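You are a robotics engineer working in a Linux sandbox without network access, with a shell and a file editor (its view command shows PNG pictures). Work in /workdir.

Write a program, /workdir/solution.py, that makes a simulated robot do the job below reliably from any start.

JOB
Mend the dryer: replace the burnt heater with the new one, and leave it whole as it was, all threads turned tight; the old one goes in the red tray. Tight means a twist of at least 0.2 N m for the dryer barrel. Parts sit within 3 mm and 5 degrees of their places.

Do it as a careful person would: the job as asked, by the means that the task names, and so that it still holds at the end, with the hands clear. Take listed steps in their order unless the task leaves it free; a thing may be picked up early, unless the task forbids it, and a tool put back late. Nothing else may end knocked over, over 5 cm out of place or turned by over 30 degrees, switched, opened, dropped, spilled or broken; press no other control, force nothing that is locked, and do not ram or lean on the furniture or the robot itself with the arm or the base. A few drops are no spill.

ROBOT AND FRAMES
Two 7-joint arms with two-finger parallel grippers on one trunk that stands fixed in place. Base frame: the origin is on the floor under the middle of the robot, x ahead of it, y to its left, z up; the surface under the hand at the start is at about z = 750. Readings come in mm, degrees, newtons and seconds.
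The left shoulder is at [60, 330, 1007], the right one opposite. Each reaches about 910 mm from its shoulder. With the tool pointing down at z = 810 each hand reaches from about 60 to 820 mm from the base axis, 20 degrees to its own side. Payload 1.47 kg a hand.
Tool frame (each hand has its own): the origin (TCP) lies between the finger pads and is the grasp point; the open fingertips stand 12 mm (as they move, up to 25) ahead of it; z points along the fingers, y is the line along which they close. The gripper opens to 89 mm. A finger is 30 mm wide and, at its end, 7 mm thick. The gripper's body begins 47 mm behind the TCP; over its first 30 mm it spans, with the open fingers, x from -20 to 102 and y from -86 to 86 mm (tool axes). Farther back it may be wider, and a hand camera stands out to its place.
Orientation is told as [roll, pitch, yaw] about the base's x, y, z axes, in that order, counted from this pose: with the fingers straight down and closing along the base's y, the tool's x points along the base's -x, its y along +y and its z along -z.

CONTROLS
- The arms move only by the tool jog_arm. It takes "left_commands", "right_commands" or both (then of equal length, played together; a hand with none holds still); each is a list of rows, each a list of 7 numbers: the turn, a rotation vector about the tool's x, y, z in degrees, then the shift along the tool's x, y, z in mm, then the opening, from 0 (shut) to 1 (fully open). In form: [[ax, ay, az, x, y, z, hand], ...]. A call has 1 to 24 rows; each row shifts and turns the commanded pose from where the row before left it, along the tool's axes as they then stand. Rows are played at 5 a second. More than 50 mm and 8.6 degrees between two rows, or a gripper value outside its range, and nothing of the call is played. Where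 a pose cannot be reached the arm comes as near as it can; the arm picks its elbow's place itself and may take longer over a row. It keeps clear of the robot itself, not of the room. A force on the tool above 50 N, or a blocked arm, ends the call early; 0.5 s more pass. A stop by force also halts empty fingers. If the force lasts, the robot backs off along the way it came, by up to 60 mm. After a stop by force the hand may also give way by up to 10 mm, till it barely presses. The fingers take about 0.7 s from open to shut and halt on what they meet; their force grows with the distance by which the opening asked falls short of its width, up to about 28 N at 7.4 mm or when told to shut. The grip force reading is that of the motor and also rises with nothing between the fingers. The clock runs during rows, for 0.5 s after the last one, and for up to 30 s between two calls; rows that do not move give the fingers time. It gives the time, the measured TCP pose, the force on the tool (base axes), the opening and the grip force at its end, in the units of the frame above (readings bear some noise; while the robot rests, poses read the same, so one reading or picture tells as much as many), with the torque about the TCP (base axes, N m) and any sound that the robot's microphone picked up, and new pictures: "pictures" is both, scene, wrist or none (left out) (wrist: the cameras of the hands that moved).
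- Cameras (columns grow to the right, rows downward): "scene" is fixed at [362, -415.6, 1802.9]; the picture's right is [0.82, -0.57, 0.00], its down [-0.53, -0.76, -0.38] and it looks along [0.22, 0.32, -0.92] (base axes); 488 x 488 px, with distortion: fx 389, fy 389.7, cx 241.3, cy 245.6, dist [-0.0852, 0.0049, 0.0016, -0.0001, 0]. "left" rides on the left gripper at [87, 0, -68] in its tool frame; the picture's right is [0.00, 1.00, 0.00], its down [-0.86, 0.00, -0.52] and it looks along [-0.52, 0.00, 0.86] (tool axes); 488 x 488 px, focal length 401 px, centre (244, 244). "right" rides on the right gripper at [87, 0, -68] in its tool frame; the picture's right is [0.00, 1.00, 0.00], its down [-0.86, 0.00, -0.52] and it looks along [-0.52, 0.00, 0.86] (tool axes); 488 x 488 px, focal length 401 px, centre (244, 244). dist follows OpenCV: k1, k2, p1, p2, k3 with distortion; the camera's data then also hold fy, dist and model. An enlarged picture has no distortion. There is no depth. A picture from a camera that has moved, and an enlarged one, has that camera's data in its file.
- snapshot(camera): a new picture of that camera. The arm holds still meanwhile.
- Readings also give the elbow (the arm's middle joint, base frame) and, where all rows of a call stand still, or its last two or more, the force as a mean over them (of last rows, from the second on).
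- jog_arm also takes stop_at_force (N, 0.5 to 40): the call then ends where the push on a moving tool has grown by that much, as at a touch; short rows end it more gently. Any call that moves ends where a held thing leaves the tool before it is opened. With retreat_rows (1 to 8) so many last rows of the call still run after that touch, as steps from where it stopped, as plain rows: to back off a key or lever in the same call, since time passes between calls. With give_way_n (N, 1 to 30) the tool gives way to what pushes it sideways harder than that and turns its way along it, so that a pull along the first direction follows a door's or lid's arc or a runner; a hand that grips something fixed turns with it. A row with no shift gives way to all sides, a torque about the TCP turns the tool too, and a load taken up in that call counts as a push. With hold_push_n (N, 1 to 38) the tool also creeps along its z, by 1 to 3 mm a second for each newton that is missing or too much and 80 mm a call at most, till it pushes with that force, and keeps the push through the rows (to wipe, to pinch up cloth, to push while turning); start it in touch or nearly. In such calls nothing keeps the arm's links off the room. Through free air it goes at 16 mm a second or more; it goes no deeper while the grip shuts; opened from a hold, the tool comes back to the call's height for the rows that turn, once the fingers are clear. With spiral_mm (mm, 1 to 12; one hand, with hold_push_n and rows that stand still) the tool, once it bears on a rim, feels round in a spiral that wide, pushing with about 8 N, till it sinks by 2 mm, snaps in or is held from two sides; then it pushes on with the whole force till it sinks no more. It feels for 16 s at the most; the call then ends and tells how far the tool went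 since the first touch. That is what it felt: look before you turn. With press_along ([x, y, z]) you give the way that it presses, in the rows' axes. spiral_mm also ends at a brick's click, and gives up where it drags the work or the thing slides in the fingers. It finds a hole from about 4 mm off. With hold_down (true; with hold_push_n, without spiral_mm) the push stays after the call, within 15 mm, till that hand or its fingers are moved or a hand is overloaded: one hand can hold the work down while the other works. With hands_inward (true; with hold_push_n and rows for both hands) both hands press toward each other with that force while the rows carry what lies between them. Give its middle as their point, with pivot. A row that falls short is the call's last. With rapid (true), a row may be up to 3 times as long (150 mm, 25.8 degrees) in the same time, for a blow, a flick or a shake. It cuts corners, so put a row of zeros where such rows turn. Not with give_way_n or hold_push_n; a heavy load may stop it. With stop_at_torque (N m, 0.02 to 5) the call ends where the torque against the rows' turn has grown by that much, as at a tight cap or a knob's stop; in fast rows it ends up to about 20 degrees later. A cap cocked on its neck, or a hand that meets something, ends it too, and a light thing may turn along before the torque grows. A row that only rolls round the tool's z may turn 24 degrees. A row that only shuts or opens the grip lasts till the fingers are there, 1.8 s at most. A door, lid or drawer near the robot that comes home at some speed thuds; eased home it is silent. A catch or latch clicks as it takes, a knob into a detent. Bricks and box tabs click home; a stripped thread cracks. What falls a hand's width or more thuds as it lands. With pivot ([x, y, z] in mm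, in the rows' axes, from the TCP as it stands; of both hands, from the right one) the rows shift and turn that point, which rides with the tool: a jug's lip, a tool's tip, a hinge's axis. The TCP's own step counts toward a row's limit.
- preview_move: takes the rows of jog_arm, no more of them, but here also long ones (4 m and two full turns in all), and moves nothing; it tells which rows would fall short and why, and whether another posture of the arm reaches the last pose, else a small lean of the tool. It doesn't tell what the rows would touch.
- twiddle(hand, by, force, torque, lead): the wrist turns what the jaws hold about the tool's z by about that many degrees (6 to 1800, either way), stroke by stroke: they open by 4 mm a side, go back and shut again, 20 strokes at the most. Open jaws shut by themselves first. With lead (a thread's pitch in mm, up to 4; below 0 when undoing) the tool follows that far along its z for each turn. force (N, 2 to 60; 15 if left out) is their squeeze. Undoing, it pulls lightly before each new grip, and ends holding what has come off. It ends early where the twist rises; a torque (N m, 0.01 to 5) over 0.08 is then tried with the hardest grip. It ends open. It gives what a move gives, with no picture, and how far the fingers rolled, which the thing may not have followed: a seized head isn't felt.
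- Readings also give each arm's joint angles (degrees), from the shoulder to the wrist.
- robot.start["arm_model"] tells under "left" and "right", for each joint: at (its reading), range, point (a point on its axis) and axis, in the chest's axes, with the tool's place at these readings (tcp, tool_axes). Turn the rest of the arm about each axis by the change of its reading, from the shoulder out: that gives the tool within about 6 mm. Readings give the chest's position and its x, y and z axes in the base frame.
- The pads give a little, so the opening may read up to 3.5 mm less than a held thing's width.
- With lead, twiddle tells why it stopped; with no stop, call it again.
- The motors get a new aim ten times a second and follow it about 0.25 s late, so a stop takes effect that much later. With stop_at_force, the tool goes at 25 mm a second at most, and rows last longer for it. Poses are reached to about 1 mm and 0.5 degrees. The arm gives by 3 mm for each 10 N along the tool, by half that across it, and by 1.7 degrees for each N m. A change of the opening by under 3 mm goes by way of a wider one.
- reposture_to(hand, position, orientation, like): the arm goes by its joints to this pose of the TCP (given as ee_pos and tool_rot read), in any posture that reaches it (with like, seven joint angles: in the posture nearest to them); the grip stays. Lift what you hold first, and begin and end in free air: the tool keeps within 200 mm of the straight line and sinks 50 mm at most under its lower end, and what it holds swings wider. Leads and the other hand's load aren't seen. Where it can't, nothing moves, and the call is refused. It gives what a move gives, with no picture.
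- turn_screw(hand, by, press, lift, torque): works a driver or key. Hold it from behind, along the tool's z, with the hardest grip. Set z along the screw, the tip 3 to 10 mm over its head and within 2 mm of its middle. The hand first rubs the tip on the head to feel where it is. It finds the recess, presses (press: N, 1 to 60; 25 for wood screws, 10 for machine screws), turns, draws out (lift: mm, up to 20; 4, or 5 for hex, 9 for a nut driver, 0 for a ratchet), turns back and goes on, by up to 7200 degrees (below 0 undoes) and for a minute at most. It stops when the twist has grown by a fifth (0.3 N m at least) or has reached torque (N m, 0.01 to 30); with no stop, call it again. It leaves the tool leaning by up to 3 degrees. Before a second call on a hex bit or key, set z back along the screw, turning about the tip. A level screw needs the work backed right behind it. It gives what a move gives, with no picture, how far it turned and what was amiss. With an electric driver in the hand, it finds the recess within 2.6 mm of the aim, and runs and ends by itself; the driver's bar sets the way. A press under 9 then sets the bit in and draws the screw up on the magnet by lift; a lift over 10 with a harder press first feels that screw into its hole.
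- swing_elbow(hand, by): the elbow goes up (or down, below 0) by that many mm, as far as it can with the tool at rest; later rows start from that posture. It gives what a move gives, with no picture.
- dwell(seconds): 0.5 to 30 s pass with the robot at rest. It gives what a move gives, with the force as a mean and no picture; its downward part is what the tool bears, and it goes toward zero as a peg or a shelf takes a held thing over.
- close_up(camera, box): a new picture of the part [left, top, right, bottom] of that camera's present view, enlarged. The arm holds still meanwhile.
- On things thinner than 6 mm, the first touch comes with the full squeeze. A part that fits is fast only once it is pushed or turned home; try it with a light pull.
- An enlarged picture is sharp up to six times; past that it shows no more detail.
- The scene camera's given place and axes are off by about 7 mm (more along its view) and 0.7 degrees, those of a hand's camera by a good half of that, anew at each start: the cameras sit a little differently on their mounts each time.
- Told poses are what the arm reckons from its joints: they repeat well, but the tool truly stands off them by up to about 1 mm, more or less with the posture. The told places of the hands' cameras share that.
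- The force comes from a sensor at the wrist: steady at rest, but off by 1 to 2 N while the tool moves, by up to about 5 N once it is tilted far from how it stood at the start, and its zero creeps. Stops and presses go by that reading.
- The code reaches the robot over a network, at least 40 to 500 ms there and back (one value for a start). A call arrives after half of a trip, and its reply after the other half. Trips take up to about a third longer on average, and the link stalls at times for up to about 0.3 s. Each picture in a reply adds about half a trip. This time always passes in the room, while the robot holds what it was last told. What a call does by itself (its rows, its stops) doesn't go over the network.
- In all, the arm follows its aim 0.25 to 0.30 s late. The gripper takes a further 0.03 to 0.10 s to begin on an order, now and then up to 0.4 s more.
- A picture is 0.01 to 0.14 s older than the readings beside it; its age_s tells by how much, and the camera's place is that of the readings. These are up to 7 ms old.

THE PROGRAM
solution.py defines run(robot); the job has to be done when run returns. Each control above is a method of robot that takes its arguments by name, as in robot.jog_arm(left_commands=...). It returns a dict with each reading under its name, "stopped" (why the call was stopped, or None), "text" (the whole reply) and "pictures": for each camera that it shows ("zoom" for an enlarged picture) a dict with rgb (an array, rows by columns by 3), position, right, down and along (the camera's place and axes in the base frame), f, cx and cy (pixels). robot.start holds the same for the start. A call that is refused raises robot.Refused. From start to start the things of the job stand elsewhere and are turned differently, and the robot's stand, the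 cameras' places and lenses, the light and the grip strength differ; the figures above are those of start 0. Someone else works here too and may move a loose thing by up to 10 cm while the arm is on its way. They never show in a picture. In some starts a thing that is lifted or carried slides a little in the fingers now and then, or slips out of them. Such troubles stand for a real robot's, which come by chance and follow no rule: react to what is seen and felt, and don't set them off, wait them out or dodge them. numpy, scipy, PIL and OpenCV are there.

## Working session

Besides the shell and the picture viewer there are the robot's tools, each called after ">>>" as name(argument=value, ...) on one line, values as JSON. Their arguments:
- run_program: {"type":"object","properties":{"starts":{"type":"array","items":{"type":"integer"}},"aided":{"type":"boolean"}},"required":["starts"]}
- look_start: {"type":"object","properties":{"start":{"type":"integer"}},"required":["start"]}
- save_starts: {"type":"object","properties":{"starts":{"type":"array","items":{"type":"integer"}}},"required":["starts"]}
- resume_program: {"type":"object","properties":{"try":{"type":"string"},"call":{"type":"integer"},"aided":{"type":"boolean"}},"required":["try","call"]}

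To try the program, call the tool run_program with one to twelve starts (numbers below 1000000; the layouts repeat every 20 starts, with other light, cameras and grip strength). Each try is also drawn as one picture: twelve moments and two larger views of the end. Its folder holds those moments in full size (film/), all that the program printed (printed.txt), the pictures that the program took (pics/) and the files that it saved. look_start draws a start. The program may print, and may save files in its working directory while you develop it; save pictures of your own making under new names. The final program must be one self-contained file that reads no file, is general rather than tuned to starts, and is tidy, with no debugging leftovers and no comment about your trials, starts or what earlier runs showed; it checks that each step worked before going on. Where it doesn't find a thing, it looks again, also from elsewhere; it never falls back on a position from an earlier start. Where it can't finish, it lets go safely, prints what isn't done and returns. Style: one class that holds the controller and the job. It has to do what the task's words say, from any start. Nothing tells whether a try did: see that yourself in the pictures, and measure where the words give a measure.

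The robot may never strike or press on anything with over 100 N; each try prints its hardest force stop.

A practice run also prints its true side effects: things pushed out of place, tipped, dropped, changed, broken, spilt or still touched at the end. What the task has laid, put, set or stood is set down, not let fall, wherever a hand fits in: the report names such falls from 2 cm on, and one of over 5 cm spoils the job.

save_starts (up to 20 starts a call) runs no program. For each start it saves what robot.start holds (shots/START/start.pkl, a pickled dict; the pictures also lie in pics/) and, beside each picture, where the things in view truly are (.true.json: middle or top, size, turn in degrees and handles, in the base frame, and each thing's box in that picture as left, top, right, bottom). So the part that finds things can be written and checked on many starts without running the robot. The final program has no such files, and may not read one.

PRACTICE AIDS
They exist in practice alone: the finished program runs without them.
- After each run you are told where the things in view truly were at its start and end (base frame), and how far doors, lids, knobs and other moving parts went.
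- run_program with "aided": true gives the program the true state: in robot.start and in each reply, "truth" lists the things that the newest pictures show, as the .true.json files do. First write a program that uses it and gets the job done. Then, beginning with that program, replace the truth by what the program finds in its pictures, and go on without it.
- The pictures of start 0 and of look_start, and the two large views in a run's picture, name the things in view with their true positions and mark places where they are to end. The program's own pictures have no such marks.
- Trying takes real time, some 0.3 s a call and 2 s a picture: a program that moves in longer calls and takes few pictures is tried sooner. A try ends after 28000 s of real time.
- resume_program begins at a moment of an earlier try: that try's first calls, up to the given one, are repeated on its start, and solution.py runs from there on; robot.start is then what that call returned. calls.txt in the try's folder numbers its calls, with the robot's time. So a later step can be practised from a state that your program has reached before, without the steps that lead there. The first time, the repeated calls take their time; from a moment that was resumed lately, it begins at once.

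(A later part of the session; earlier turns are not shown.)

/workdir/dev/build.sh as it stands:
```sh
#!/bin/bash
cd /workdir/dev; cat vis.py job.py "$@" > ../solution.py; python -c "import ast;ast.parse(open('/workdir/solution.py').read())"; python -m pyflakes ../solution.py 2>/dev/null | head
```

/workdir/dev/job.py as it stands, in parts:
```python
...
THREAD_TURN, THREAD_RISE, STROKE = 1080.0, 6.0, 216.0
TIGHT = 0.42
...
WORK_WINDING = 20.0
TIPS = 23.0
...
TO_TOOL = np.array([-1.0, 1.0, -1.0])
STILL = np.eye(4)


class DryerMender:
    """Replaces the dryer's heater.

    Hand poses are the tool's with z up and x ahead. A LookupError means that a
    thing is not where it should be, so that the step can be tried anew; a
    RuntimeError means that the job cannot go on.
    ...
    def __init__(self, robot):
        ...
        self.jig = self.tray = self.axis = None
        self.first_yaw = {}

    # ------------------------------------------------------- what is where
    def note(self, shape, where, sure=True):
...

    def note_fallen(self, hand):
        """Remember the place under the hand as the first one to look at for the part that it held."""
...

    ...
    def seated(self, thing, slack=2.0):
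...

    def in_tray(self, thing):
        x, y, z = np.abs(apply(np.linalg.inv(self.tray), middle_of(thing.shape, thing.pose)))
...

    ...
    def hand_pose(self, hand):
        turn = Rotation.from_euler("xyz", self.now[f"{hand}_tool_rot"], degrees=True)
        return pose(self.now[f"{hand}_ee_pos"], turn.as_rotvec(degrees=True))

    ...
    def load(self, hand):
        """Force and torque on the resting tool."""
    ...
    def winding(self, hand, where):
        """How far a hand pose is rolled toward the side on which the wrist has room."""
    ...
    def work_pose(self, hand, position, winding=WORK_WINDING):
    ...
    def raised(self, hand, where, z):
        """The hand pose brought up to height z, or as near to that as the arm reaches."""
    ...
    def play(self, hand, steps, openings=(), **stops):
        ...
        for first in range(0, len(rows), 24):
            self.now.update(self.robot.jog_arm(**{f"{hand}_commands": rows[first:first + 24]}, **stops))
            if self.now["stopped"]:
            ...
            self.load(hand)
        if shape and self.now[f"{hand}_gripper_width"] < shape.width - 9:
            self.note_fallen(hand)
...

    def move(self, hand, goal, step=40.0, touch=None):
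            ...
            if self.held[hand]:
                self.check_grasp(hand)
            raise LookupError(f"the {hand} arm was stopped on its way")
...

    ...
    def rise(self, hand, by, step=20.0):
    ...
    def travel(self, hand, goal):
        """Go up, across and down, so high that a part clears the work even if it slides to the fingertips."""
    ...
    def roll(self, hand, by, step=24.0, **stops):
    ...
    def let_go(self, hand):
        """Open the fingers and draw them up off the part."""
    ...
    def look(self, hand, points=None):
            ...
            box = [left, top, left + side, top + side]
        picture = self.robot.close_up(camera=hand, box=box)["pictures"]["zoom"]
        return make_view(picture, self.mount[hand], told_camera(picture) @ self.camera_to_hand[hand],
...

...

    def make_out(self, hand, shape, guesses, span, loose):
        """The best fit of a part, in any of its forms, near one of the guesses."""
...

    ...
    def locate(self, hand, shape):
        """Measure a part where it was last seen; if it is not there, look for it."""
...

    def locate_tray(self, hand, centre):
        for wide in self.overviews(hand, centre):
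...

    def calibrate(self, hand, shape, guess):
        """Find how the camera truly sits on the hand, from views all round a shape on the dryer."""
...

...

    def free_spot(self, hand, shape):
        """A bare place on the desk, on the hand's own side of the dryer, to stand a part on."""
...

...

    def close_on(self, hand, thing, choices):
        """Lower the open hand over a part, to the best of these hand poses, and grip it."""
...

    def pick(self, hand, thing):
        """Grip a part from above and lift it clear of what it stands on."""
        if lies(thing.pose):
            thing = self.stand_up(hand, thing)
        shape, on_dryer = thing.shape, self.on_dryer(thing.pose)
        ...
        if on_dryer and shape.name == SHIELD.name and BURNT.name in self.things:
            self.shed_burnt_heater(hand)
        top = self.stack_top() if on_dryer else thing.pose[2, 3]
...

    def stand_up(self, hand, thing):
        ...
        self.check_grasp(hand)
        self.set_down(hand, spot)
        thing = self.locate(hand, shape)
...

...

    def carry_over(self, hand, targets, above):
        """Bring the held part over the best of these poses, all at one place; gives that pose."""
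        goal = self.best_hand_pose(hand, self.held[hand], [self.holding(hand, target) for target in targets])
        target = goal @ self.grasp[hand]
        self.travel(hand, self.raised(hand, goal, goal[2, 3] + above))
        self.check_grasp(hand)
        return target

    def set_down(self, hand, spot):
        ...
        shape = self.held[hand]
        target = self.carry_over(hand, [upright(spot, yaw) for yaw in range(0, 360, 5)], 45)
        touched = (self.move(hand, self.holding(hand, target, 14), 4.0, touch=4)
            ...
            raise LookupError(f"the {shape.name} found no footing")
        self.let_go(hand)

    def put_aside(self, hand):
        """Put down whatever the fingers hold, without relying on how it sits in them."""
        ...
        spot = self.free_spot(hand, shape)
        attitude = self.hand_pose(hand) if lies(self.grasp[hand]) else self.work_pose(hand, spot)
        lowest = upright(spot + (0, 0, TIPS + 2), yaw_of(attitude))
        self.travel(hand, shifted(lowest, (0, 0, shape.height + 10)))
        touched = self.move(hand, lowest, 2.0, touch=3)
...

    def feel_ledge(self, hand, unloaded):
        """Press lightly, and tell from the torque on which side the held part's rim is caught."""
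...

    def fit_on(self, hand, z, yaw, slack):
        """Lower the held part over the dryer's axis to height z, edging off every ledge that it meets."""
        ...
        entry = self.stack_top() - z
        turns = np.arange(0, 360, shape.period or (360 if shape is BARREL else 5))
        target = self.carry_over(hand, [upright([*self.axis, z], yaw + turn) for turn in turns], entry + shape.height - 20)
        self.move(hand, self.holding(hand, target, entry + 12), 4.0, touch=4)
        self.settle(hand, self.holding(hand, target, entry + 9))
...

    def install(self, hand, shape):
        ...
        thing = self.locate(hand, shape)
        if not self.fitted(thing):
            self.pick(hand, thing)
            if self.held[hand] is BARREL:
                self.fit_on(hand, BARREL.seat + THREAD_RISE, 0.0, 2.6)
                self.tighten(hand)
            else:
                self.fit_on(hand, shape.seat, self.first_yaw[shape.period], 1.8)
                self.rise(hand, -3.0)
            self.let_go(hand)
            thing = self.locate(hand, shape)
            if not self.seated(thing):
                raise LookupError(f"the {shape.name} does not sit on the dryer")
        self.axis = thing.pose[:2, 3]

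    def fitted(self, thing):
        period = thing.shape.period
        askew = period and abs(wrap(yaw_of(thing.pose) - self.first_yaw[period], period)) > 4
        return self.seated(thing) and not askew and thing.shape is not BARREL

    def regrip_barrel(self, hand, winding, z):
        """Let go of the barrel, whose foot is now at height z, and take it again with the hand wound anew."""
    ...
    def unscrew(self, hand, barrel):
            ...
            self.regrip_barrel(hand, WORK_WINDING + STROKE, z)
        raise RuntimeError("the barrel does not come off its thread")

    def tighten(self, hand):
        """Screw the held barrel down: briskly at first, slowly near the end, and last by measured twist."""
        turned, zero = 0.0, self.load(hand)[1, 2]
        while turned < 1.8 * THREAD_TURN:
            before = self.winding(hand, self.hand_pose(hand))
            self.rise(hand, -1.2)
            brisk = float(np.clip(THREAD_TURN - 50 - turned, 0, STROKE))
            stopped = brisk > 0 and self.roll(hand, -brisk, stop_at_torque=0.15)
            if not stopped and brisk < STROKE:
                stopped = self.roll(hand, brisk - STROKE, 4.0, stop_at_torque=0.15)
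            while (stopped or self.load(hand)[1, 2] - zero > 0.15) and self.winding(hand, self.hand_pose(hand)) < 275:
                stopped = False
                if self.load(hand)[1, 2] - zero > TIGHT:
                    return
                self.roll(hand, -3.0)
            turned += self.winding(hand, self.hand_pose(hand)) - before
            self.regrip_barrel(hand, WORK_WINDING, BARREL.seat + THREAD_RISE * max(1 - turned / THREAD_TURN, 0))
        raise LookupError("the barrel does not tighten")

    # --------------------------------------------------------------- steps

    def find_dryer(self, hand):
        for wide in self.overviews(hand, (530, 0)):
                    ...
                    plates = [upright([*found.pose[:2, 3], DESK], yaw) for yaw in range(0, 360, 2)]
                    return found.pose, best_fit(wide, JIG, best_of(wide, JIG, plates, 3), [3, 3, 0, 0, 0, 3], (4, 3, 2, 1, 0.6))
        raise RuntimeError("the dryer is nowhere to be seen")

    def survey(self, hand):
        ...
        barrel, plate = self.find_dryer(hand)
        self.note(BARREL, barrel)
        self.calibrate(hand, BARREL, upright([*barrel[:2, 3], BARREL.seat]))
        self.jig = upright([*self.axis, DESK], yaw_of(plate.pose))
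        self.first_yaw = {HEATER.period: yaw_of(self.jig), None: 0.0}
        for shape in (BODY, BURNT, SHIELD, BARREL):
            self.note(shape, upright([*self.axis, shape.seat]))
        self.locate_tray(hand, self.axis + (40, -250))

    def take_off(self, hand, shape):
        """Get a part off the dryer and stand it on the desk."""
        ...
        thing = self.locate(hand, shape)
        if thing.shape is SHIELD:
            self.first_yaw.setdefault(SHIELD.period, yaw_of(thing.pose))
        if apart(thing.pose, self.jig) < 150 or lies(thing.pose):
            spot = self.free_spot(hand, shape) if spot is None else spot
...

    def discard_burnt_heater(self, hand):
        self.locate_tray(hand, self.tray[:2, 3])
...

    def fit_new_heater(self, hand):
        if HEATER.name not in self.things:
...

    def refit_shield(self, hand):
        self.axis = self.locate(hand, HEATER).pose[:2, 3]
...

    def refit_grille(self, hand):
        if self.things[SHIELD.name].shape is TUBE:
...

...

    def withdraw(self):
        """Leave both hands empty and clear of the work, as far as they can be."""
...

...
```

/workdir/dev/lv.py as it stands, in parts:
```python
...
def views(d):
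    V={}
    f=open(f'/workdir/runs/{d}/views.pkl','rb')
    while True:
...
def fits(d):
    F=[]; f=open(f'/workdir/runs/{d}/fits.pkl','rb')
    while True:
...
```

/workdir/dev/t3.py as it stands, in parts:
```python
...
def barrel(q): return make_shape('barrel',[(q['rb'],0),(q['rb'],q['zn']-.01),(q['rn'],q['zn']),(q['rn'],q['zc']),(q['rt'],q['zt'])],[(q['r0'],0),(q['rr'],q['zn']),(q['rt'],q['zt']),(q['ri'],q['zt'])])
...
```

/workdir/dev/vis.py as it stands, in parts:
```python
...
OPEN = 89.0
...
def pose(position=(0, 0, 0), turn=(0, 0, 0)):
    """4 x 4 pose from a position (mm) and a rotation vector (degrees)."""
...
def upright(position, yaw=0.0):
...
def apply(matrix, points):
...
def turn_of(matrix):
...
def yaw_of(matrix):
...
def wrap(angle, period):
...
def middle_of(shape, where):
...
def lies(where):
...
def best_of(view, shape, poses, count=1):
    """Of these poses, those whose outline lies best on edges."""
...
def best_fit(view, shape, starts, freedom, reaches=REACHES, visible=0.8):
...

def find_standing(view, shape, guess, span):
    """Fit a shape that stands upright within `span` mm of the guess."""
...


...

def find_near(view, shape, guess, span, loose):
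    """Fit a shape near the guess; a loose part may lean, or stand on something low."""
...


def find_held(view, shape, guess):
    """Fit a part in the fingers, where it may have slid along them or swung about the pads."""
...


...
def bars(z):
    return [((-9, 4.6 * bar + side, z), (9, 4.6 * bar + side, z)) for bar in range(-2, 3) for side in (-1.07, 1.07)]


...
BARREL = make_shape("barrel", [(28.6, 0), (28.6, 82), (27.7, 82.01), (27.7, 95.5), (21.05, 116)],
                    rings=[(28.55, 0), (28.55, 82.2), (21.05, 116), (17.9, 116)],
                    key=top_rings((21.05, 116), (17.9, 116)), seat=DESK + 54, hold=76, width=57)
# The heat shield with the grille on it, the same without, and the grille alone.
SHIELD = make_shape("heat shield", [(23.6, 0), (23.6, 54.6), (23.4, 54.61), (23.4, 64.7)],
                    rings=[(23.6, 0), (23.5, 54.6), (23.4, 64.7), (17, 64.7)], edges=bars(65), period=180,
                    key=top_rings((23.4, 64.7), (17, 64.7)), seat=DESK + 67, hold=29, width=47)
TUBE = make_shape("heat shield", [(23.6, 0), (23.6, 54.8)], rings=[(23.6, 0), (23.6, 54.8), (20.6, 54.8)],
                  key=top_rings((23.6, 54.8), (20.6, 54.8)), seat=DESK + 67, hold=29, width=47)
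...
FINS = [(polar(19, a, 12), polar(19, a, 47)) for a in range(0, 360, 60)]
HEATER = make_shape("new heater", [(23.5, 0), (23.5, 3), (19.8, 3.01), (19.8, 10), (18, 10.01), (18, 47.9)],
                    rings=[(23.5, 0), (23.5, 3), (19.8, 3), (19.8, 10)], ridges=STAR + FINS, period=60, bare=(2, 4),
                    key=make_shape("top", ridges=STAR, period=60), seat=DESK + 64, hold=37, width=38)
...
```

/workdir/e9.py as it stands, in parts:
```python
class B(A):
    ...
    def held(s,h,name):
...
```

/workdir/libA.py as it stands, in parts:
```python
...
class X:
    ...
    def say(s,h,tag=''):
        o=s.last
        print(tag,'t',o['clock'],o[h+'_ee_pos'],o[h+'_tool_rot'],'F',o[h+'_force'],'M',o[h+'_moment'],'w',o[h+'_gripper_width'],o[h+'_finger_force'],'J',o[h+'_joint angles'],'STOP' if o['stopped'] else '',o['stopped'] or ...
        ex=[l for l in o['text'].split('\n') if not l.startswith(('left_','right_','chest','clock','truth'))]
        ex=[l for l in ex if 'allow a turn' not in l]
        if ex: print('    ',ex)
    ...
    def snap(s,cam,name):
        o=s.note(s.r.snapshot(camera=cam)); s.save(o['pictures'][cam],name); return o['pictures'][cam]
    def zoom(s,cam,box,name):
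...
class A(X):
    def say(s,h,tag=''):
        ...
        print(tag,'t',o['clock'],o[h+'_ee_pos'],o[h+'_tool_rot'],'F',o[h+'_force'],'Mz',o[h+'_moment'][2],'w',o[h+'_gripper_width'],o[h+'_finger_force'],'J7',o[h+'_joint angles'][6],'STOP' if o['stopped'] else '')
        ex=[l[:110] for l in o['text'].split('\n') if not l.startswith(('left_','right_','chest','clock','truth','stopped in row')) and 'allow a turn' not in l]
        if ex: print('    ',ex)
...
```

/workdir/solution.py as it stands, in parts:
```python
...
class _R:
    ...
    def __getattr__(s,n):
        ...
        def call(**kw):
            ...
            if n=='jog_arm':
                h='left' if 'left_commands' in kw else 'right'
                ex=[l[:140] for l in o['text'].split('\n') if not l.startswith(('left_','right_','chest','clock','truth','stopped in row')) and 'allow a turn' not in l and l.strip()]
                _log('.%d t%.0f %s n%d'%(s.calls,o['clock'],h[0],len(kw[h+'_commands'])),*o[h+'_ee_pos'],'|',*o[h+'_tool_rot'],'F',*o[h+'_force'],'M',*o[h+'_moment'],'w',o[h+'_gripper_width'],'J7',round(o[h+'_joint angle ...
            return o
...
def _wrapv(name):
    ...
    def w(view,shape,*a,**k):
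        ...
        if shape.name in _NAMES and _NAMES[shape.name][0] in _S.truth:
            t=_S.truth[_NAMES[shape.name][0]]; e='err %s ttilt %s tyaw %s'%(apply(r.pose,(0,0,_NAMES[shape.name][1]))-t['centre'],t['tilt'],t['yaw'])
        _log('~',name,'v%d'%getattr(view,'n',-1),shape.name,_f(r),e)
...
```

```bash
cd /workdir/dev; python - <<'E'
import json,glob
for s in range(20):
    f=glob.glob(f'/workdir/shots/{s}/pics/*scene*.true.json')
    T=json.load(open(f[0])); T=T['things'] if isinstance(T,dict) else T
    d={t['name']:t for t in T}
    print(s,[(n[:12],d[n].get('yaw')) for n in d if any(k in n for k in('grille','jig','body','barrel','burnt h','shield','nozzle'))])
E
```

```text
0 [('front grille', -90.0), ('dryer barrel', -90.0), ('dryer nozzle', -90.0), ('spare dryer ', -90.0), ('dryer jig', -90.0)]
1 [('front grille', -90.0), ('dryer barrel', -90.0), ('dryer nozzle', -90.0), ('spare dryer ', -90.0), ('dryer jig', -90.0)]
2 [('front grille', -90.0), ('dryer barrel', -90.0), ('dryer nozzle', -90.0), ('spare dryer ', -90.0), ('dryer jig', -90.0)]
3 [('front grille', -90.0), ('dryer barrel', -90.0), ('dryer nozzle', -90.0), ('spare dryer ', -90.0)]
4 [('front grille', -90.0), ('dryer barrel', -90.0), ('dryer nozzle', -90.0), ('spare dryer ', -90.0), ('dryer jig', -90.0)]
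5 [('front grille', -90.0), ('dryer barrel', -90.0), ('dryer nozzle', -90.0), ('spare dryer ', -90.0)]
6 [('front grille', -90.0), ('dryer barrel', -90.0), ('dryer nozzle', -90.0), ('burnt heater', -90.0), ('spare dryer ', -90.0), ('dryer jig', -90.0)]
7 [('front grille', -90.0), ('dryer barrel', -90.0), ('dryer nozzle', -90.0), ('spare dryer ', -90.0), ('dryer jig', -90.0)]
8 [('front grille', -90.0), ('dryer barrel', -90.0), ('dryer nozzle', -90.0), ('burnt heater', -90.0), ('spare dryer ', -90.0), ('dryer jig', -90.0)]
9 [('front grille', -90.0), ('dryer barrel', -90.0), ('dryer nozzle', -90.0), ('spare dryer ', -90.0), ('dryer jig', -90.0)]
10 [('front grille', -90.0), ('dryer barrel', -90.0), ('dryer nozzle', -90.0), ('spare dryer ', -90.0), ('dryer jig', -90.0)]
11 [('front grille', -90.0), ('dryer barrel', -90.0), ('dryer nozzle', -90.0), ('spare dryer ', -90.0), ('dryer jig', -90.0)]
12 [('front grille', -90.0), ('dryer barrel', -90.0), ('dryer nozzle', -90.0), ('spare dryer ', -90.0), ('dryer jig', -90.0)]
13 [('front grille', -90.0), ('dryer barrel', -90.0), ('dryer nozzle', -90.0), ('burnt heater', -90.0), ('spare dryer ', -90.0), ('dryer jig', -90.0)]
14 [('front grille', -90.0), ('dryer barrel', -90.0), ('dryer nozzle', -90.0), ('spare dryer ', -90.0)]
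15 [('front grille', -90.0), ('dryer barrel', -90.0), ('dryer nozzle', -90.0), ('burnt heater', -90.0), ('spare dryer ', -90.0), ('dryer jig', -90.0)]
16 [('front grille', -90.0), ('dryer barrel', -90.0), ('dryer nozzle', -90.0), ('burnt heater', -90.0), ('spare dryer ', -90.0), ('dryer jig', -90.0)]
17 [('front grille', -90.0), ('dryer barrel', -90.0), ('dryer nozzle', -90.0), ('burnt heater', -90.0), ('spare dryer ', -90.0), ('dryer jig', -90.0)]
18 [('front grille', -90.0), ('dryer barrel', -90.0), ('dryer nozzle', -90.0), ('spare dryer ', -90.0), ('dryer jig', -90.0)]
19 [('front grille', -90.0), ('dryer barrel', -90.0), ('dryer nozzle', -90.0), ('spare dryer ', -90.0), ('dryer jig', -90.0)]
```

```bash
cd /workdir/dev; python - <<'E'
import re
v=open('vis.py').read()
v=v.replace("return [((-9, 4.6 * bar + side, z), (9, 4.6 * bar + side, z)) for bar","return [((4.6 * bar + side, -9, z), (4.6 * bar + side, 9, z)) for bar")
open('vis.py','w').write(v)
j=open('job.py').read()
def rep(a,b,n=1):
    global j
    assert j.count(a)==n,(a,j.count(a))
    j=j.replace(a,b)
rep("""        self.first_yaw = {}
""","")
rep('''STILL = np.eye(4)

''','''STILL = np.eye(4)


def droop(shape):
    """How far a part can slide down in the fingers before it leaves them."""
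    return shape.height - shape.hold + TIPS

''')
rep('''    def in_tray(self, thing):''','''    def fitted(self, thing):
        period = thing.shape.period
        return self.seated(thing) and not (period and abs(wrap(yaw_of(thing.pose) - yaw_of(self.jig), period)) > 4)

    def in_tray(self, thing):''')
rep('''    def fitted(self, thing):
        period = thing.shape.period
        askew = period and abs(wrap(yaw_of(thing.pose) - self.first_yaw[period], period)) > 4
        return self.seated(thing) and not askew and thing.shape is not BARREL

''','')
rep('''        self.travel(hand, self.raised(hand, goal, goal[2, 3] + above))
''','''        self.travel(hand, self.raised(hand, goal, goal[2, 3] + above + droop(self.held[hand]) + 5))
''')
rep('''    def carry_over(self, hand, targets, above):
        """Bring the held part over the best of these poses, all at one place; gives that pose."""''','''    def carry_over(self, hand, targets, above=0.0):
        """Bring the held part well over the best of these poses, all at one place; gives that pose."""''')
rep("for yaw in range(0, 360, 5)], 45)","for yaw in range(0, 360, 5)])")
rep('''        attitude = self.hand_pose(hand) if lies(self.grasp[hand]) else self.work_pose(hand, spot)
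        lowest = upright(spot + (0, 0, TIPS + 2), yaw_of(attitude))
''','''        lowest = self.work_pose(hand, spot + (0, 0, TIPS + 2))
''')
rep('''    def fit_on(self, hand, z, yaw, slack):''','''    def fit_on(self, hand, z, slack):''')
rep('''        turns = np.arange(0, 360, shape.period or (360 if shape is BARREL else 5))
        target = self.carry_over(hand, [upright([*self.axis, z], yaw + turn) for turn in turns], entry + shape.height - 20)
''','''        yaws = yaw_of(self.jig) + np.arange(0, 360, shape.period or 5)
        target = self.carry_over(hand, [upright([*self.axis, z], yaw) for yaw in yaws], entry)
''')
rep('''        if not self.fitted(thing):
            self.pick(hand, thing)
            if self.held[hand] is BARREL:
                self.fit_on(hand, BARREL.seat + THREAD_RISE, 0.0, 2.6)
                self.tighten(hand)
            else:
                self.fit_on(hand, shape.seat, self.first_yaw[shape.period], 1.8)
                self.rise(hand, -3.0)
            self.let_go(hand)
            thing = self.locate(hand, shape)
            if not self.seated(thing):
''','''        if shape is BARREL or not self.fitted(thing):
            self.pick(hand, thing)
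            if shape is BARREL:
                self.fit_on(hand, BARREL.seat + THREAD_RISE, 2.6)
                self.tighten(hand)
            else:
                self.fit_on(hand, shape.seat, 1.8)
                self.rise(hand, -3.0)
            self.let_go(hand)
            thing = self.locate(hand, shape)
            if not self.fitted(thing):
''')
rep('''        raise RuntimeError("the barrel does not come off its thread")''','''        self.let_go(hand)
        raise RuntimeError("the barrel does not come off its thread")''')
a=j.index("        turned, zero = 0.0"); b=j.index("    # --------------------------------------------------------------- steps")
j=j[:a]+'''        turned, zero = 0.0, self.load(hand)[1, 2]
        for _ in range(round(2 * THREAD_TURN / STROKE)):
            before = self.winding(hand, self.hand_pose(hand))
            self.rise(hand, -1.2)
            brisk = float(np.clip(THREAD_TURN - 50 - turned, 0, STROKE))
            stopped = brisk > 0 and self.roll(hand, -brisk, stop_at_torque=0.15)
            if not stopped and brisk < STROKE:
                self.roll(hand, brisk - STROKE, 4.0, stop_at_torque=0.15)
            twist = self.load(hand)[1, 2] - zero
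            while 0.08 < twist < TIGHT and self.winding(hand, self.hand_pose(hand)) < 275:
                self.roll(hand, -3.0)
                twist = self.load(hand)[1, 2] - zero
            if twist >= TIGHT:
                return
            turned += self.winding(hand, self.hand_pose(hand)) - before
            self.regrip_barrel(hand, WORK_WINDING, BARREL.seat + THREAD_RISE * max(1 - turned / THREAD_TURN, 0))
        self.let_go(hand)
        raise LookupError("the barrel does not tighten")

'''+j[b:]
rep('''        self.first_yaw = {HEATER.period: yaw_of(self.jig), None: 0.0}
''','')
rep("self.note(shape, upright([*self.axis, shape.seat]))","self.note(shape, upright([*self.axis, shape.seat], yaw_of(self.jig)))")
rep('''        if thing.shape is SHIELD:
            self.first_yaw.setdefault(SHIELD.period, yaw_of(thing.pose))
''','')
rep('''                    return found.pose, best_fit(wide, JIG, best_of(wide, JIG, plates, 3), [3, 3, 0, 0, 0, 3], (4, 3, 2, 1, 0.6))
''','''                    plate = best_fit(wide, JIG, best_of(wide, JIG, plates, 3), [3, 3, 0, 0, 0, 3], (4, 3, 2, 1, 0.6))
                    if plate.support > 0.2:
                        return found, plate
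''')
rep('''        self.note(BARREL, barrel)
        self.calibrate(hand, BARREL, upright([*barrel[:2, 3], BARREL.seat]))''','''        self.note(BARREL, barrel.pose)
        self.calibrate(hand, BARREL, upright([*barrel.pose[:2, 3], BARREL.seat]))''')
open('job.py','w').write(j)
E
cat > hook.py <<'E'


# ======== development logging (not part of the final program)
import sys as _sys, pickle as _pk, traceback as _tb, functools as _ft, time as _time, os as _os, inspect as _insp
_L=open('log.txt','w'); _S=SimpleNamespace(depth=0,n=0,truth={},job=None,view=None,stack=[],fired=0)
try: _START=int(_os.getcwd().split('start')[-1])
except Exception: _START=-1
np.set_printoptions(precision=1,suppress=True,linewidth=200)
def _log(*a): print(' '*_S.depth+' '.join(str(x) for x in a),file=_L,flush=True)
def _f(x):
    if isinstance(x,np.ndarray) and x.shape==(4,4): return '<%s %s>'%(' '.join('%.1f'%v for v in x[:3,3]),' '.join('%.1f'%v for v in [*turn_of(x@upright((0,0,0),-yaw_of(x)))[:2],yaw_of(x)]))
    if isinstance(x,SimpleNamespace):
        if hasattr(x,'support'): return '%s %s sup %.2f'%(_f(getattr(x,'shape',None)),_f(x.pose),x.support)
        if hasattr(x,'sure'): return '%s %s'%(_f(x.shape),_f(x.pose))
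        return 'tube' if x is TUBE else getattr(x,'name','view')
    if isinstance(x,float): return '%.2f'%x
    if isinstance(x,list): return '[%d]'%len(x)
    if isinstance(x,tuple): return '('+' '.join(_f(v) for v in x)+')'
    return str(x)[:60].replace('\n','')
# faults: start = 900000 + 1000*code + n ; code -> (part, step on the stack, method on the stack, nth jog in it)
_FAULTS={1:('barrel','take_off','carry_over',2),2:('heat shield','take_off','carry_over',2),3:('burnt heater','discard_burnt_heater','carry_over',2),
 4:('new heater','install','carry_over',1),5:('heat shield','install','carry_over',1),6:('barrel','install','carry_over',1),
 7:('new heater','install','carry_over',2),8:('heat shield','install','carry_over',2),9:('barrel','install','carry_over',2),
 10:('barrel','take_off','carry_over',1),11:('heat shield','take_off','carry_over',1),12:('burnt heater','discard_burnt_heater','carry_over',1),
 13:('new heater','install','carry_over',3),14:('heat shield','install','carry_over',3),15:('barrel','install','carry_over',3)}
_FAULT=_FAULTS.get((_START-900000)//1000) if _START>=900000 else None
class _R:
    def __init__(s,r): s._r=r; s.start=r.start; s.Refused=r.Refused; s.calls=0; s.k=0
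    def __getattr__(s,n):
        fn=getattr(s._r,n)
        def call(**kw):
            if n=='jog_arm':
                h='left' if 'left_commands' in kw else 'right'; held=_S.job.held[h]
                if _FAULT and not _S.fired and held and held.name==_FAULT[0] and _FAULT[1] in _S.stack and _FAULT[2] in _S.stack:
                    s.k+=1
                    if s.k==_FAULT[3]:
                        _S.fired=1; rows=[list(r) for r in kw[h+'_commands']]; m=int((len(rows)-2)*((_START%1000)//100)/10)
                        rows=rows[:m]+[r[:6]+[(held.width+12)/OPEN] for r in rows[m:m+3]]+rows[m+3:]
                        rows=(rows+[[0]*7]*5)[:24]; kw={**kw,h+'_commands':rows}; _log('#### FAULT at row',m)
            o=fn(**kw); s.calls+=1
            tr=o.get('truth')
            if tr and n in('close_up','snapshot'): _S.truth={t['name']:t for t in (tr['things'] if isinstance(tr,dict) else tr) if 'centre' in t}
            if n=='jog_arm':
                ex=[l[:140] for l in o['text'].split('\n') if not l.startswith(('left_','right_','chest','clock','truth','stopped in row')) and 'allow a turn' not in l and l.strip()]
                _log('.%d t%.0f %s n%d'%(s.calls,o['clock'],h[0],len(kw[h+'_commands'])),*o[h+'_ee_pos'],'|',*o[h+'_tool_rot'],'F',*o[h+'_force'],'M',*o[h+'_moment'],'w',o[h+'_gripper_width'],'J7',round(o[h+'_joint angles'][6]),'STOP '+o['stopped'][:90] if o['stopped'] else '',ex or '')
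            return o
        return call
_NAMES={'barrel':('dryer barrel',45),'heat shield':('heat shield',27.5),'new heater':('new heater',24),'burnt heater':('burnt heater',24),'grille':('front grille',8)}
def _wrapv(name):
    fn=globals()[name]
    def w(view,shape,*a,**k):
        _S.depth+=100; t0=_time.process_time()
        try: r=fn(view,shape,*a,**k)
        finally: _S.depth-=100
        e=''
        if _S.depth>=100: return r
        if shape.name in _NAMES and _NAMES[shape.name][0] in _S.truth:
            t=_S.truth[_NAMES[shape.name][0]]; e='err %s ttilt %s tyaw %s'%(apply(r.pose,(0,0,_NAMES[shape.name][1]))-t['centre'],t['tilt'],t['yaw'])
        _log('~',name,'v%d'%getattr(view,'n',-1),_f(r),e,'%.1fs'%(_time.process_time()-t0))
        _pk.dump((getattr(view,'n',-1),name,_f(shape),r.pose,r.support,a),_FITS); _FITS.flush()
        return r
    globals()[name]=w
_FITS=open('fits.pkl','wb'); _VIEWS=open('views.pkl','wb')
for _n in('find_standing','find_held','find_near'):
    if _n in globals(): _wrapv(_n)
_mv=make_view
def make_view(picture,mount,hand,opening):
    v=_mv(picture,mount,hand,opening); _S.n+=1; v.n=_S.n
    _pk.dump((_S.n,{**picture,'rgb':cv2.imencode('.png',picture['rgb'])[1]},mount,hand,opening,_S.truth),_VIEWS); _VIEWS.flush()
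    return v
_rp=rough_poses
def rough_poses(view,shape,attitude):
    t0=_time.process_time(); r=_rp(view,shape,attitude); _log('~ rough v%d'%view.n,_f(shape),'lying' if lies(attitude) else 'standing',*[np.round(middle_of(shape,x)[:2]) for x in r],'%.1fs'%(_time.process_time()-t0)); return r
def _wrap(name):
    fn=getattr(DryerMender,name)
    @_ft.wraps(fn)
    def w(self,*a,**k):
        _S.job=self
        _log('>',name,*map(_f,a),'call',self.robot.calls); _S.depth+=1; _S.stack.append(name)
        try: r=fn(self,*a,**k)
        except Exception as e: _S.depth-=1; _S.stack.pop(); _log('!',name,repr(e)); raise
        _S.depth-=1; _S.stack.pop()
        if name=='calibrate': _log('<',name,_f(self.mount[a[0]]),self.axis)
        elif r is not None and name not in('check_grasp','make_out','inspect'): _log('<',name,_f(r))
        if name=='check_grasp': _log('< grasp',_f(self.grasp[a[0]]))
        return r
    setattr(DryerMender,name,w)
for _n in('survey','find_dryer','take_off','discard_burnt_heater','fit_new_heater','refit_shield','refit_grille','withdraw','install','tighten','unscrew','fit_on','feel_ledge','put_aside','set_down','carry_over','shed_burnt_heater','stand_up','pick','close_on','free_spot','check_grasp','calibrate','locate_tray','locate','inspect','note_fallen'):
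    if hasattr(DryerMender,_n): _wrap(_n)
def run(robot):
    t=_time.process_time(); _log(_os.getcwd(),'fault',_FAULT)
    try: DryerMender(_R(robot)).run()
    except Exception: _log(_tb.format_exc()); print('CRASH',_tb.format_exc()[-600:])
    _log('cpu',_time.process_time()-t)
E
./build.sh hook.py
```

```text
(no output)
```

>>> run_program(starts=[37,39], aided=true)

```text
start 37: the program ran to its end; ended at 1456 s after 755 calls; force stops 0; side effects: none; picture: runs/016_start37/film.png
truly, at the start (base frame, mm): new heater middle [698.0, 79.0, 774.0], turned 90.0 degrees; front grille middle [580.0, -35.0, 874.0], turned -90.0 degrees; dryer barrel middle [580.0, -35.0, 849.0], turned -90.0 degrees; dryer nozzle middle [580.0, -35.0, 903.0], turned -90.0 degrees; red tray top [654.0, -295.0, 754.0], turned -70.0 degrees; spare dryer body middle [580.0, -94.0, 793.0], turned -90.0 degrees; heater board middle [613.0, 189.0, 754.0], turned -74.0 degrees
truly, at the end (base frame, mm): new heater middle [579.0, -35.0, 838.0], turned 30.0 degrees; front grille middle [579.0, -35.0, 874.0], turned -90.0 degrees; dryer barrel middle [580.0, -36.0, 849.0], turned -67.0 degrees; dryer nozzle middle [580.0, -35.0, 903.0], turned -67.0 degrees; burnt heater middle [657.0, -294.0, 778.0], turned 130.0 degrees; red tray top [654.0, -295.0, 754.0], turned -70.0 degrees; red tray middle [654.0, -295.0, 765.0], turned -70.0 degrees
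truly, parts that move: spray trigger turns from 0 (shut) to 20 (open) degrees: -0 at the start, -0 to -0 on the way, -0 at the end; kettle switch turns from 0 (shut) to 14 (open) degrees: 0 at the start, 0 to 0 on the way, 0 at the end; middle desk drawer slides from 0 (shut) to 350 (open) mm: 0 at the start, 0 to 0 on the way, 0 at the end; top pedestal drawer slides from 0 (shut) to 350 (open) mm: 0 at the start, 0 to 0 on the way, 0 at the end; kettle lid turns from 0 (shut) to 80 (open) degrees: -0 at the start, -0 to -0 on the way, -0 at the end
Stopped because the barrel does not tighten. Not done: screw the barrel on tight.

start 39: the program ran to its end; ended at 1207 s after 748 calls; force stops 0; side effects: none; picture: runs/016_start39/film.png
truly, at the start (base frame, mm): new heater middle [632.0, 329.0, 779.0], turned -136.0 degrees; front grille middle [530.0, 65.0, 874.0], turned -90.0 degrees; dryer barrel middle [530.0, 65.0, 849.0], turned -90.0 degrees; dryer nozzle middle [530.0, 65.0, 903.0], turned -90.0 degrees; red tray top [600.0, -202.0, 754.0], turned -89.0 degrees; spare dryer body middle [530.0, 6.0, 793.0], turned -90.0 degrees
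truly, at the end (base frame, mm): new heater middle [529.0, 65.0, 838.0], turned -150.0 degrees; front grille middle [530.0, 65.0, 874.0], turned -90.0 degrees; dryer barrel middle [529.0, 64.0, 849.0], turned -71.0 degrees; dryer nozzle middle [529.0, 64.0, 903.0], turned -71.0 degrees; burnt heater middle [599.0, -204.0, 778.0], turned 114.0 degrees; red tray top [600.0, -202.0, 754.0], turned -89.0 degrees; heater board middle [558.0, 292.0, 754.0], turned -121.0 degrees; coaster middle [480.0, -620.0, 753.0], turned -78.0 degrees; mug middle [710.0, -445.0, 792.0], turned -125.0 degrees; teaspoon middle [605.0, -650.0, 757.0], turned 98.0 degrees; red tray middle [600.0, -202.0, 765.0], turned -89.0 degrees
truly, parts that move: spray trigger turns from 0 (shut) to 20 (open) degrees: -0 at the start, -0 to -0 on the way, -0 at the end; kettle switch turns from 0 (shut) to 14 (open) degrees: 0 at the start, 0 to 0 on the way, 0 at the end; middle desk drawer slides from 0 (shut) to 350 (open) mm: 0 at the start, 0 to 0 on the way, 0 at the end; kettle lid turns from 0 (shut) to 80 (open) degrees: -0 at the start, -0 to -0 on the way, -0 at the end; left desk drawer slides from 0 (shut) to 350 (open) mm: 0 at the start, 0 to 0 on the way, 0 at the end
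Stopped because the barrel does not tighten. Not done: screw the barrel on tight.
```

```bash
cd /workdir/runs/016_start39; grep -n "^>\|^!\|^ *! " log.txt | head -30; awk '/> tighten/{f++} f==1' log.txt | sed -n 1,200p | grep -n "" | sed -n '30,75p' | cut -c1-170
```

```text
2:> survey right call 0
37:> take_off right barrel call 18
104:> take_off right heat shield call 71
150:> discard_burnt_heater right call 102
203:> fit_new_heater left call 138
288:> refit_shield right call 190
357:> refit_grille right call 235
358:> install right barrel call 235
465: ! tighten LookupError('the barrel does not tighten')
466:! install LookupError('the barrel does not tighten')
467:> install right barrel call 343
595: ! tighten LookupError('the barrel does not tighten')
596:! install LookupError('the barrel does not tighten')
597:> install right barrel call 473
727: ! tighten LookupError('the barrel does not tighten')
728:! install LookupError('the barrel does not tighten')
729:> install right barrel call 605
869: ! tighten LookupError('the barrel does not tighten')
870:! install LookupError('the barrel does not tighten')
871:> withdraw call 745
30:  .299 t498 r n9 529.8 66.1 880.2 | -0.1 0.0 -19.9 F -0.2 -0.1 0.1 M 0.01 -0.03 -0.01 w 74.8 J7 -128  
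31:  .300 t499 r n3 529.3 65.9 879.7 | -0.1 0.0 -19.9 F -0.3 -0.1 0.0 M 0.01 -0.05 -0.01 w 74.8 J7 -128  
32:  .301 t500 r n3 529.3 65.9 879.8 | -0.1 0.0 -20.0 F -0.3 0.0 0.2 M -0.02 -0.06 -0.01 w 56.4 J7 -128  
33:  .302 t502 r n3 529.3 65.9 879.8 | -0.1 0.0 -20.0 F -0.6 -0.3 2.3 M -0.02 -0.04 -0.02 w 56.4 J7 -128  
34:  .303 t503 r n24 528.9 66.1 879.8 | -0.1 0.0 -22.3 F -0.4 1.1 0.9 M -0.06 -0.05 -0.24 w 56.4 J7 -125 STOP stopped in row 3 (right hand): the torque grew by the amount
35:  .306 t506 r n3 529.4 65.7 879.9 | -0.1 0.0 -22.0 F -0.2 0.3 -0.1 M -0.05 -0.04 -0.01 w 74.4 J7 -126  
36:  .307 t507 r n1 529.6 65.4 880.1 | -0.1 0.0 -20.2 F 0.0 0.3 -0.1 M -0.06 0.0 -0.01 w 74.4 J7 -127  
37:  .308 t508 r n3 529.4 66.7 880.0 | -0.1 0.0 -19.8 F -0.4 -0.1 0.3 M 0.01 -0.06 -0.01 w 74.4 J7 -128  
38:  .309 t511 r n3 529.3 66.0 879.8 | 0.0 0.0 -19.8 F -0.7 -0.7 0.0 M 0.02 -0.05 -0.02 w 56.4 J7 -128  
39:  .310 t512 r n3 529.3 66.0 879.8 | 0.0 0.0 -19.8 F -1.2 -1.0 2.5 M 0.03 -0.06 -0.02 w 56.4 J7 -128  
40:  .311 t513 r n24 529.2 65.9 879.7 | 0.1 0.0 -21.8 F -0.5 0.6 0.7 M -0.04 -0.11 -0.27 w 56.4 J7 -126 STOP stopped in row 2 (right hand): the torque grew by the amount 
41:  .314 t517 r n3 529.2 65.9 879.7 | 0.1 0.0 -21.4 F -0.4 0.6 0.1 M -0.11 -0.06 -0.01 w 74.8 J7 -126  
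42:  .315 t517 r n1 529.3 65.8 879.7 | 0.1 0.0 -19.9 F -0.3 -0.1 0.2 M -0.01 -0.05 -0.01 w 74.8 J7 -127  
43:  .316 t519 r n3 529.2 65.9 879.7 | 0.1 0.0 -19.9 F -0.2 0.0 0.1 M -0.01 -0.03 -0.01 w 74.8 J7 -127  
44:  .317 t520 r n3 529.2 65.6 879.8 | 0.1 0.0 -19.9 F -0.1 0.0 0.1 M -0.02 -0.01 -0.01 w 56.4 J7 -127  
45:  .318 t522 r n3 529.2 65.6 879.8 | 0.1 0.0 -19.9 F -0.4 -0.4 2.3 M -0.02 0.01 -0.01 w 56.4 J7 -127  
46:  .319 t522 r n24 529.2 65.7 879.8 | 0.1 0.0 -21.8 F -0.4 0.2 1.2 M -0.01 -0.03 -0.3 w 56.4 J7 -125 STOP stopped in row 2 (right hand): the torque grew by the amount a
47:  .322 t526 r n3 529.3 65.6 879.8 | 0.1 0.0 -21.3 F -0.4 0.0 0.0 M -0.01 -0.07 -0.02 w 74.8 J7 -126  
48:  .323 t527 r n1 529.2 65.7 879.8 | 0.1 0.0 -20.2 F -0.5 0.3 0.2 M -0.04 -0.08 -0.01 w 74.8 J7 -127  
49:  .324 t529 r n3 529.3 65.7 880.0 | 0.1 0.0 -19.8 F -0.3 0.1 0.0 M -0.02 -0.05 -0.01 w 74.8 J7 -127  
50:  .325 t530 r n3 529.1 65.1 880.3 | 0.1 0.1 -19.8 F -0.5 0.2 0.1 M -0.07 -0.08 -0.01 w 56.8 J7 -127  
51:  .326 t532 r n3 529.1 65.1 880.2 | 0.1 0.1 -19.8 F -0.9 -0.3 2.4 M -0.05 -0.07 -0.02 w 56.8 J7 -127  
52:  .327 t532 r n24 529.1 65.0 880.2 | 0.1 0.1 -21.7 F -0.2 -0.3 1.5 M 0.01 -0.06 -0.15 w 56.8 J7 -125 STOP stopped in row 2 (right hand): the torque grew by the amount 
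53:  .330 t536 r n3 529.1 65.2 880.2 | 0.1 0.1 -21.3 F -0.3 0.0 0.3 M -0.01 -0.05 -0.02 w 74.8 J7 -126  
54:  .331 t537 r n1 529.1 65.1 880.2 | 0.1 0.1 -20.1 F -0.2 -0.3 0.3 M 0.04 -0.04 -0.01 w 74.8 J7 -127  
55:  .332 t538 r n3 529.0 65.2 880.2 | 0.1 0.1 -20.1 F -0.5 -0.2 0.3 M 0.02 -0.09 -0.01 w 74.8 J7 -127  
56:  .333 t540 r n3 528.7 65.5 880.2 | 0.3 0.1 -20.1 F -0.8 -0.8 0.4 M 0.05 -0.08 -0.02 w 56.8 J7 -127  
57:  .334 t541 r n3 528.7 65.5 880.1 | 0.3 0.1 -20.1 F -1.2 -1.1 2.7 M 0.04 -0.07 -0.01 w 56.8 J7 -127  
58:  .335 t542 r n24 528.9 65.6 880.2 | 0.1 -0.2 -22.0 F -0.6 -0.2 1.0 M 0.02 -0.17 -0.34 w 56.8 J7 -124 STOP stopped in row 2 (right hand): the torque grew by the amount
59:  .338 t546 r n3 529.0 66.1 880.4 | 0.1 -0.1 -21.5 F -0.2 0.1 0.3 M -0.03 -0.03 -0.01 w 74.8 J7 -125  
60:  .339 t546 r n1 529.1 66.0 880.3 | 0.1 -0.2 -19.9 F -0.8 0.2 0.2 M -0.03 -0.13 -0.02 w 74.8 J7 -126  
61:  .340 t548 r n3 529.1 65.7 880.0 | -0.1 0.3 -20.0 F -0.6 0.1 0.0 M -0.02 -0.1 -0.02 w 74.8 J7 -127  
62:  .341 t550 r n3 529.0 65.4 880.3 | -0.1 0.3 -20.0 F -1.3 -0.9 0.2 M 0.04 -0.15 -0.02 w 56.8 J7 -126  
63:  .342 t551 r n3 528.6 65.8 879.8 | 0.0 0.3 -20.0 F -0.4 0.0 0.2 M -0.01 -0.07 -0.02 w 75.2 J7 -126  
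64:  .343 t553 r n7 527.9 66.2 964.8 | 0.0 0.3 -20.0 F -0.6 0.1 0.3 M -0.02 -0.11 -0.02 w 75.2 J7 -125  
65: ! tighten LookupError('the barrel does not tighten')
66:! install LookupError('the barrel does not tighten')
67:> install right barrel call 343
68: > locate right barrel call 343
69:  > inspect right barrel <529.0 65.8 804.0 0.0 0.0 -83.2> False call 343
70:   .344 t554 r n3 529.6 65.8 965.2 | 0.2 -0.2 -20.0 F -0.6 0.1 0.2 M -0.02 -0.1 -0.02 w 75.2 J7 -125  
71:   ~ find_near v62 barrel <529.1 64.9 804.0 0.0 0.0 -83.2> sup 0.81 err [ 0.1 -0.1  0. ] ttilt 0 tyaw -83.0 0.1s
72: < locate barrel <529.1 64.9 804.0 0.0 0.0 -83.2> sup 0.81
73: > pick right barrel <529.1 64.9 804.0 0.0 0.0 -83.2> sup 0.81 call 345
74:  > unscrew right barrel <529.1 64.9 804.0 0.0 0.0 -83.2> sup 0.81 call 345
75:   > close_on right barrel <529.1 64.9 804.0 0.0 0.0 -83.2> sup 0.81 [1] call 346
```

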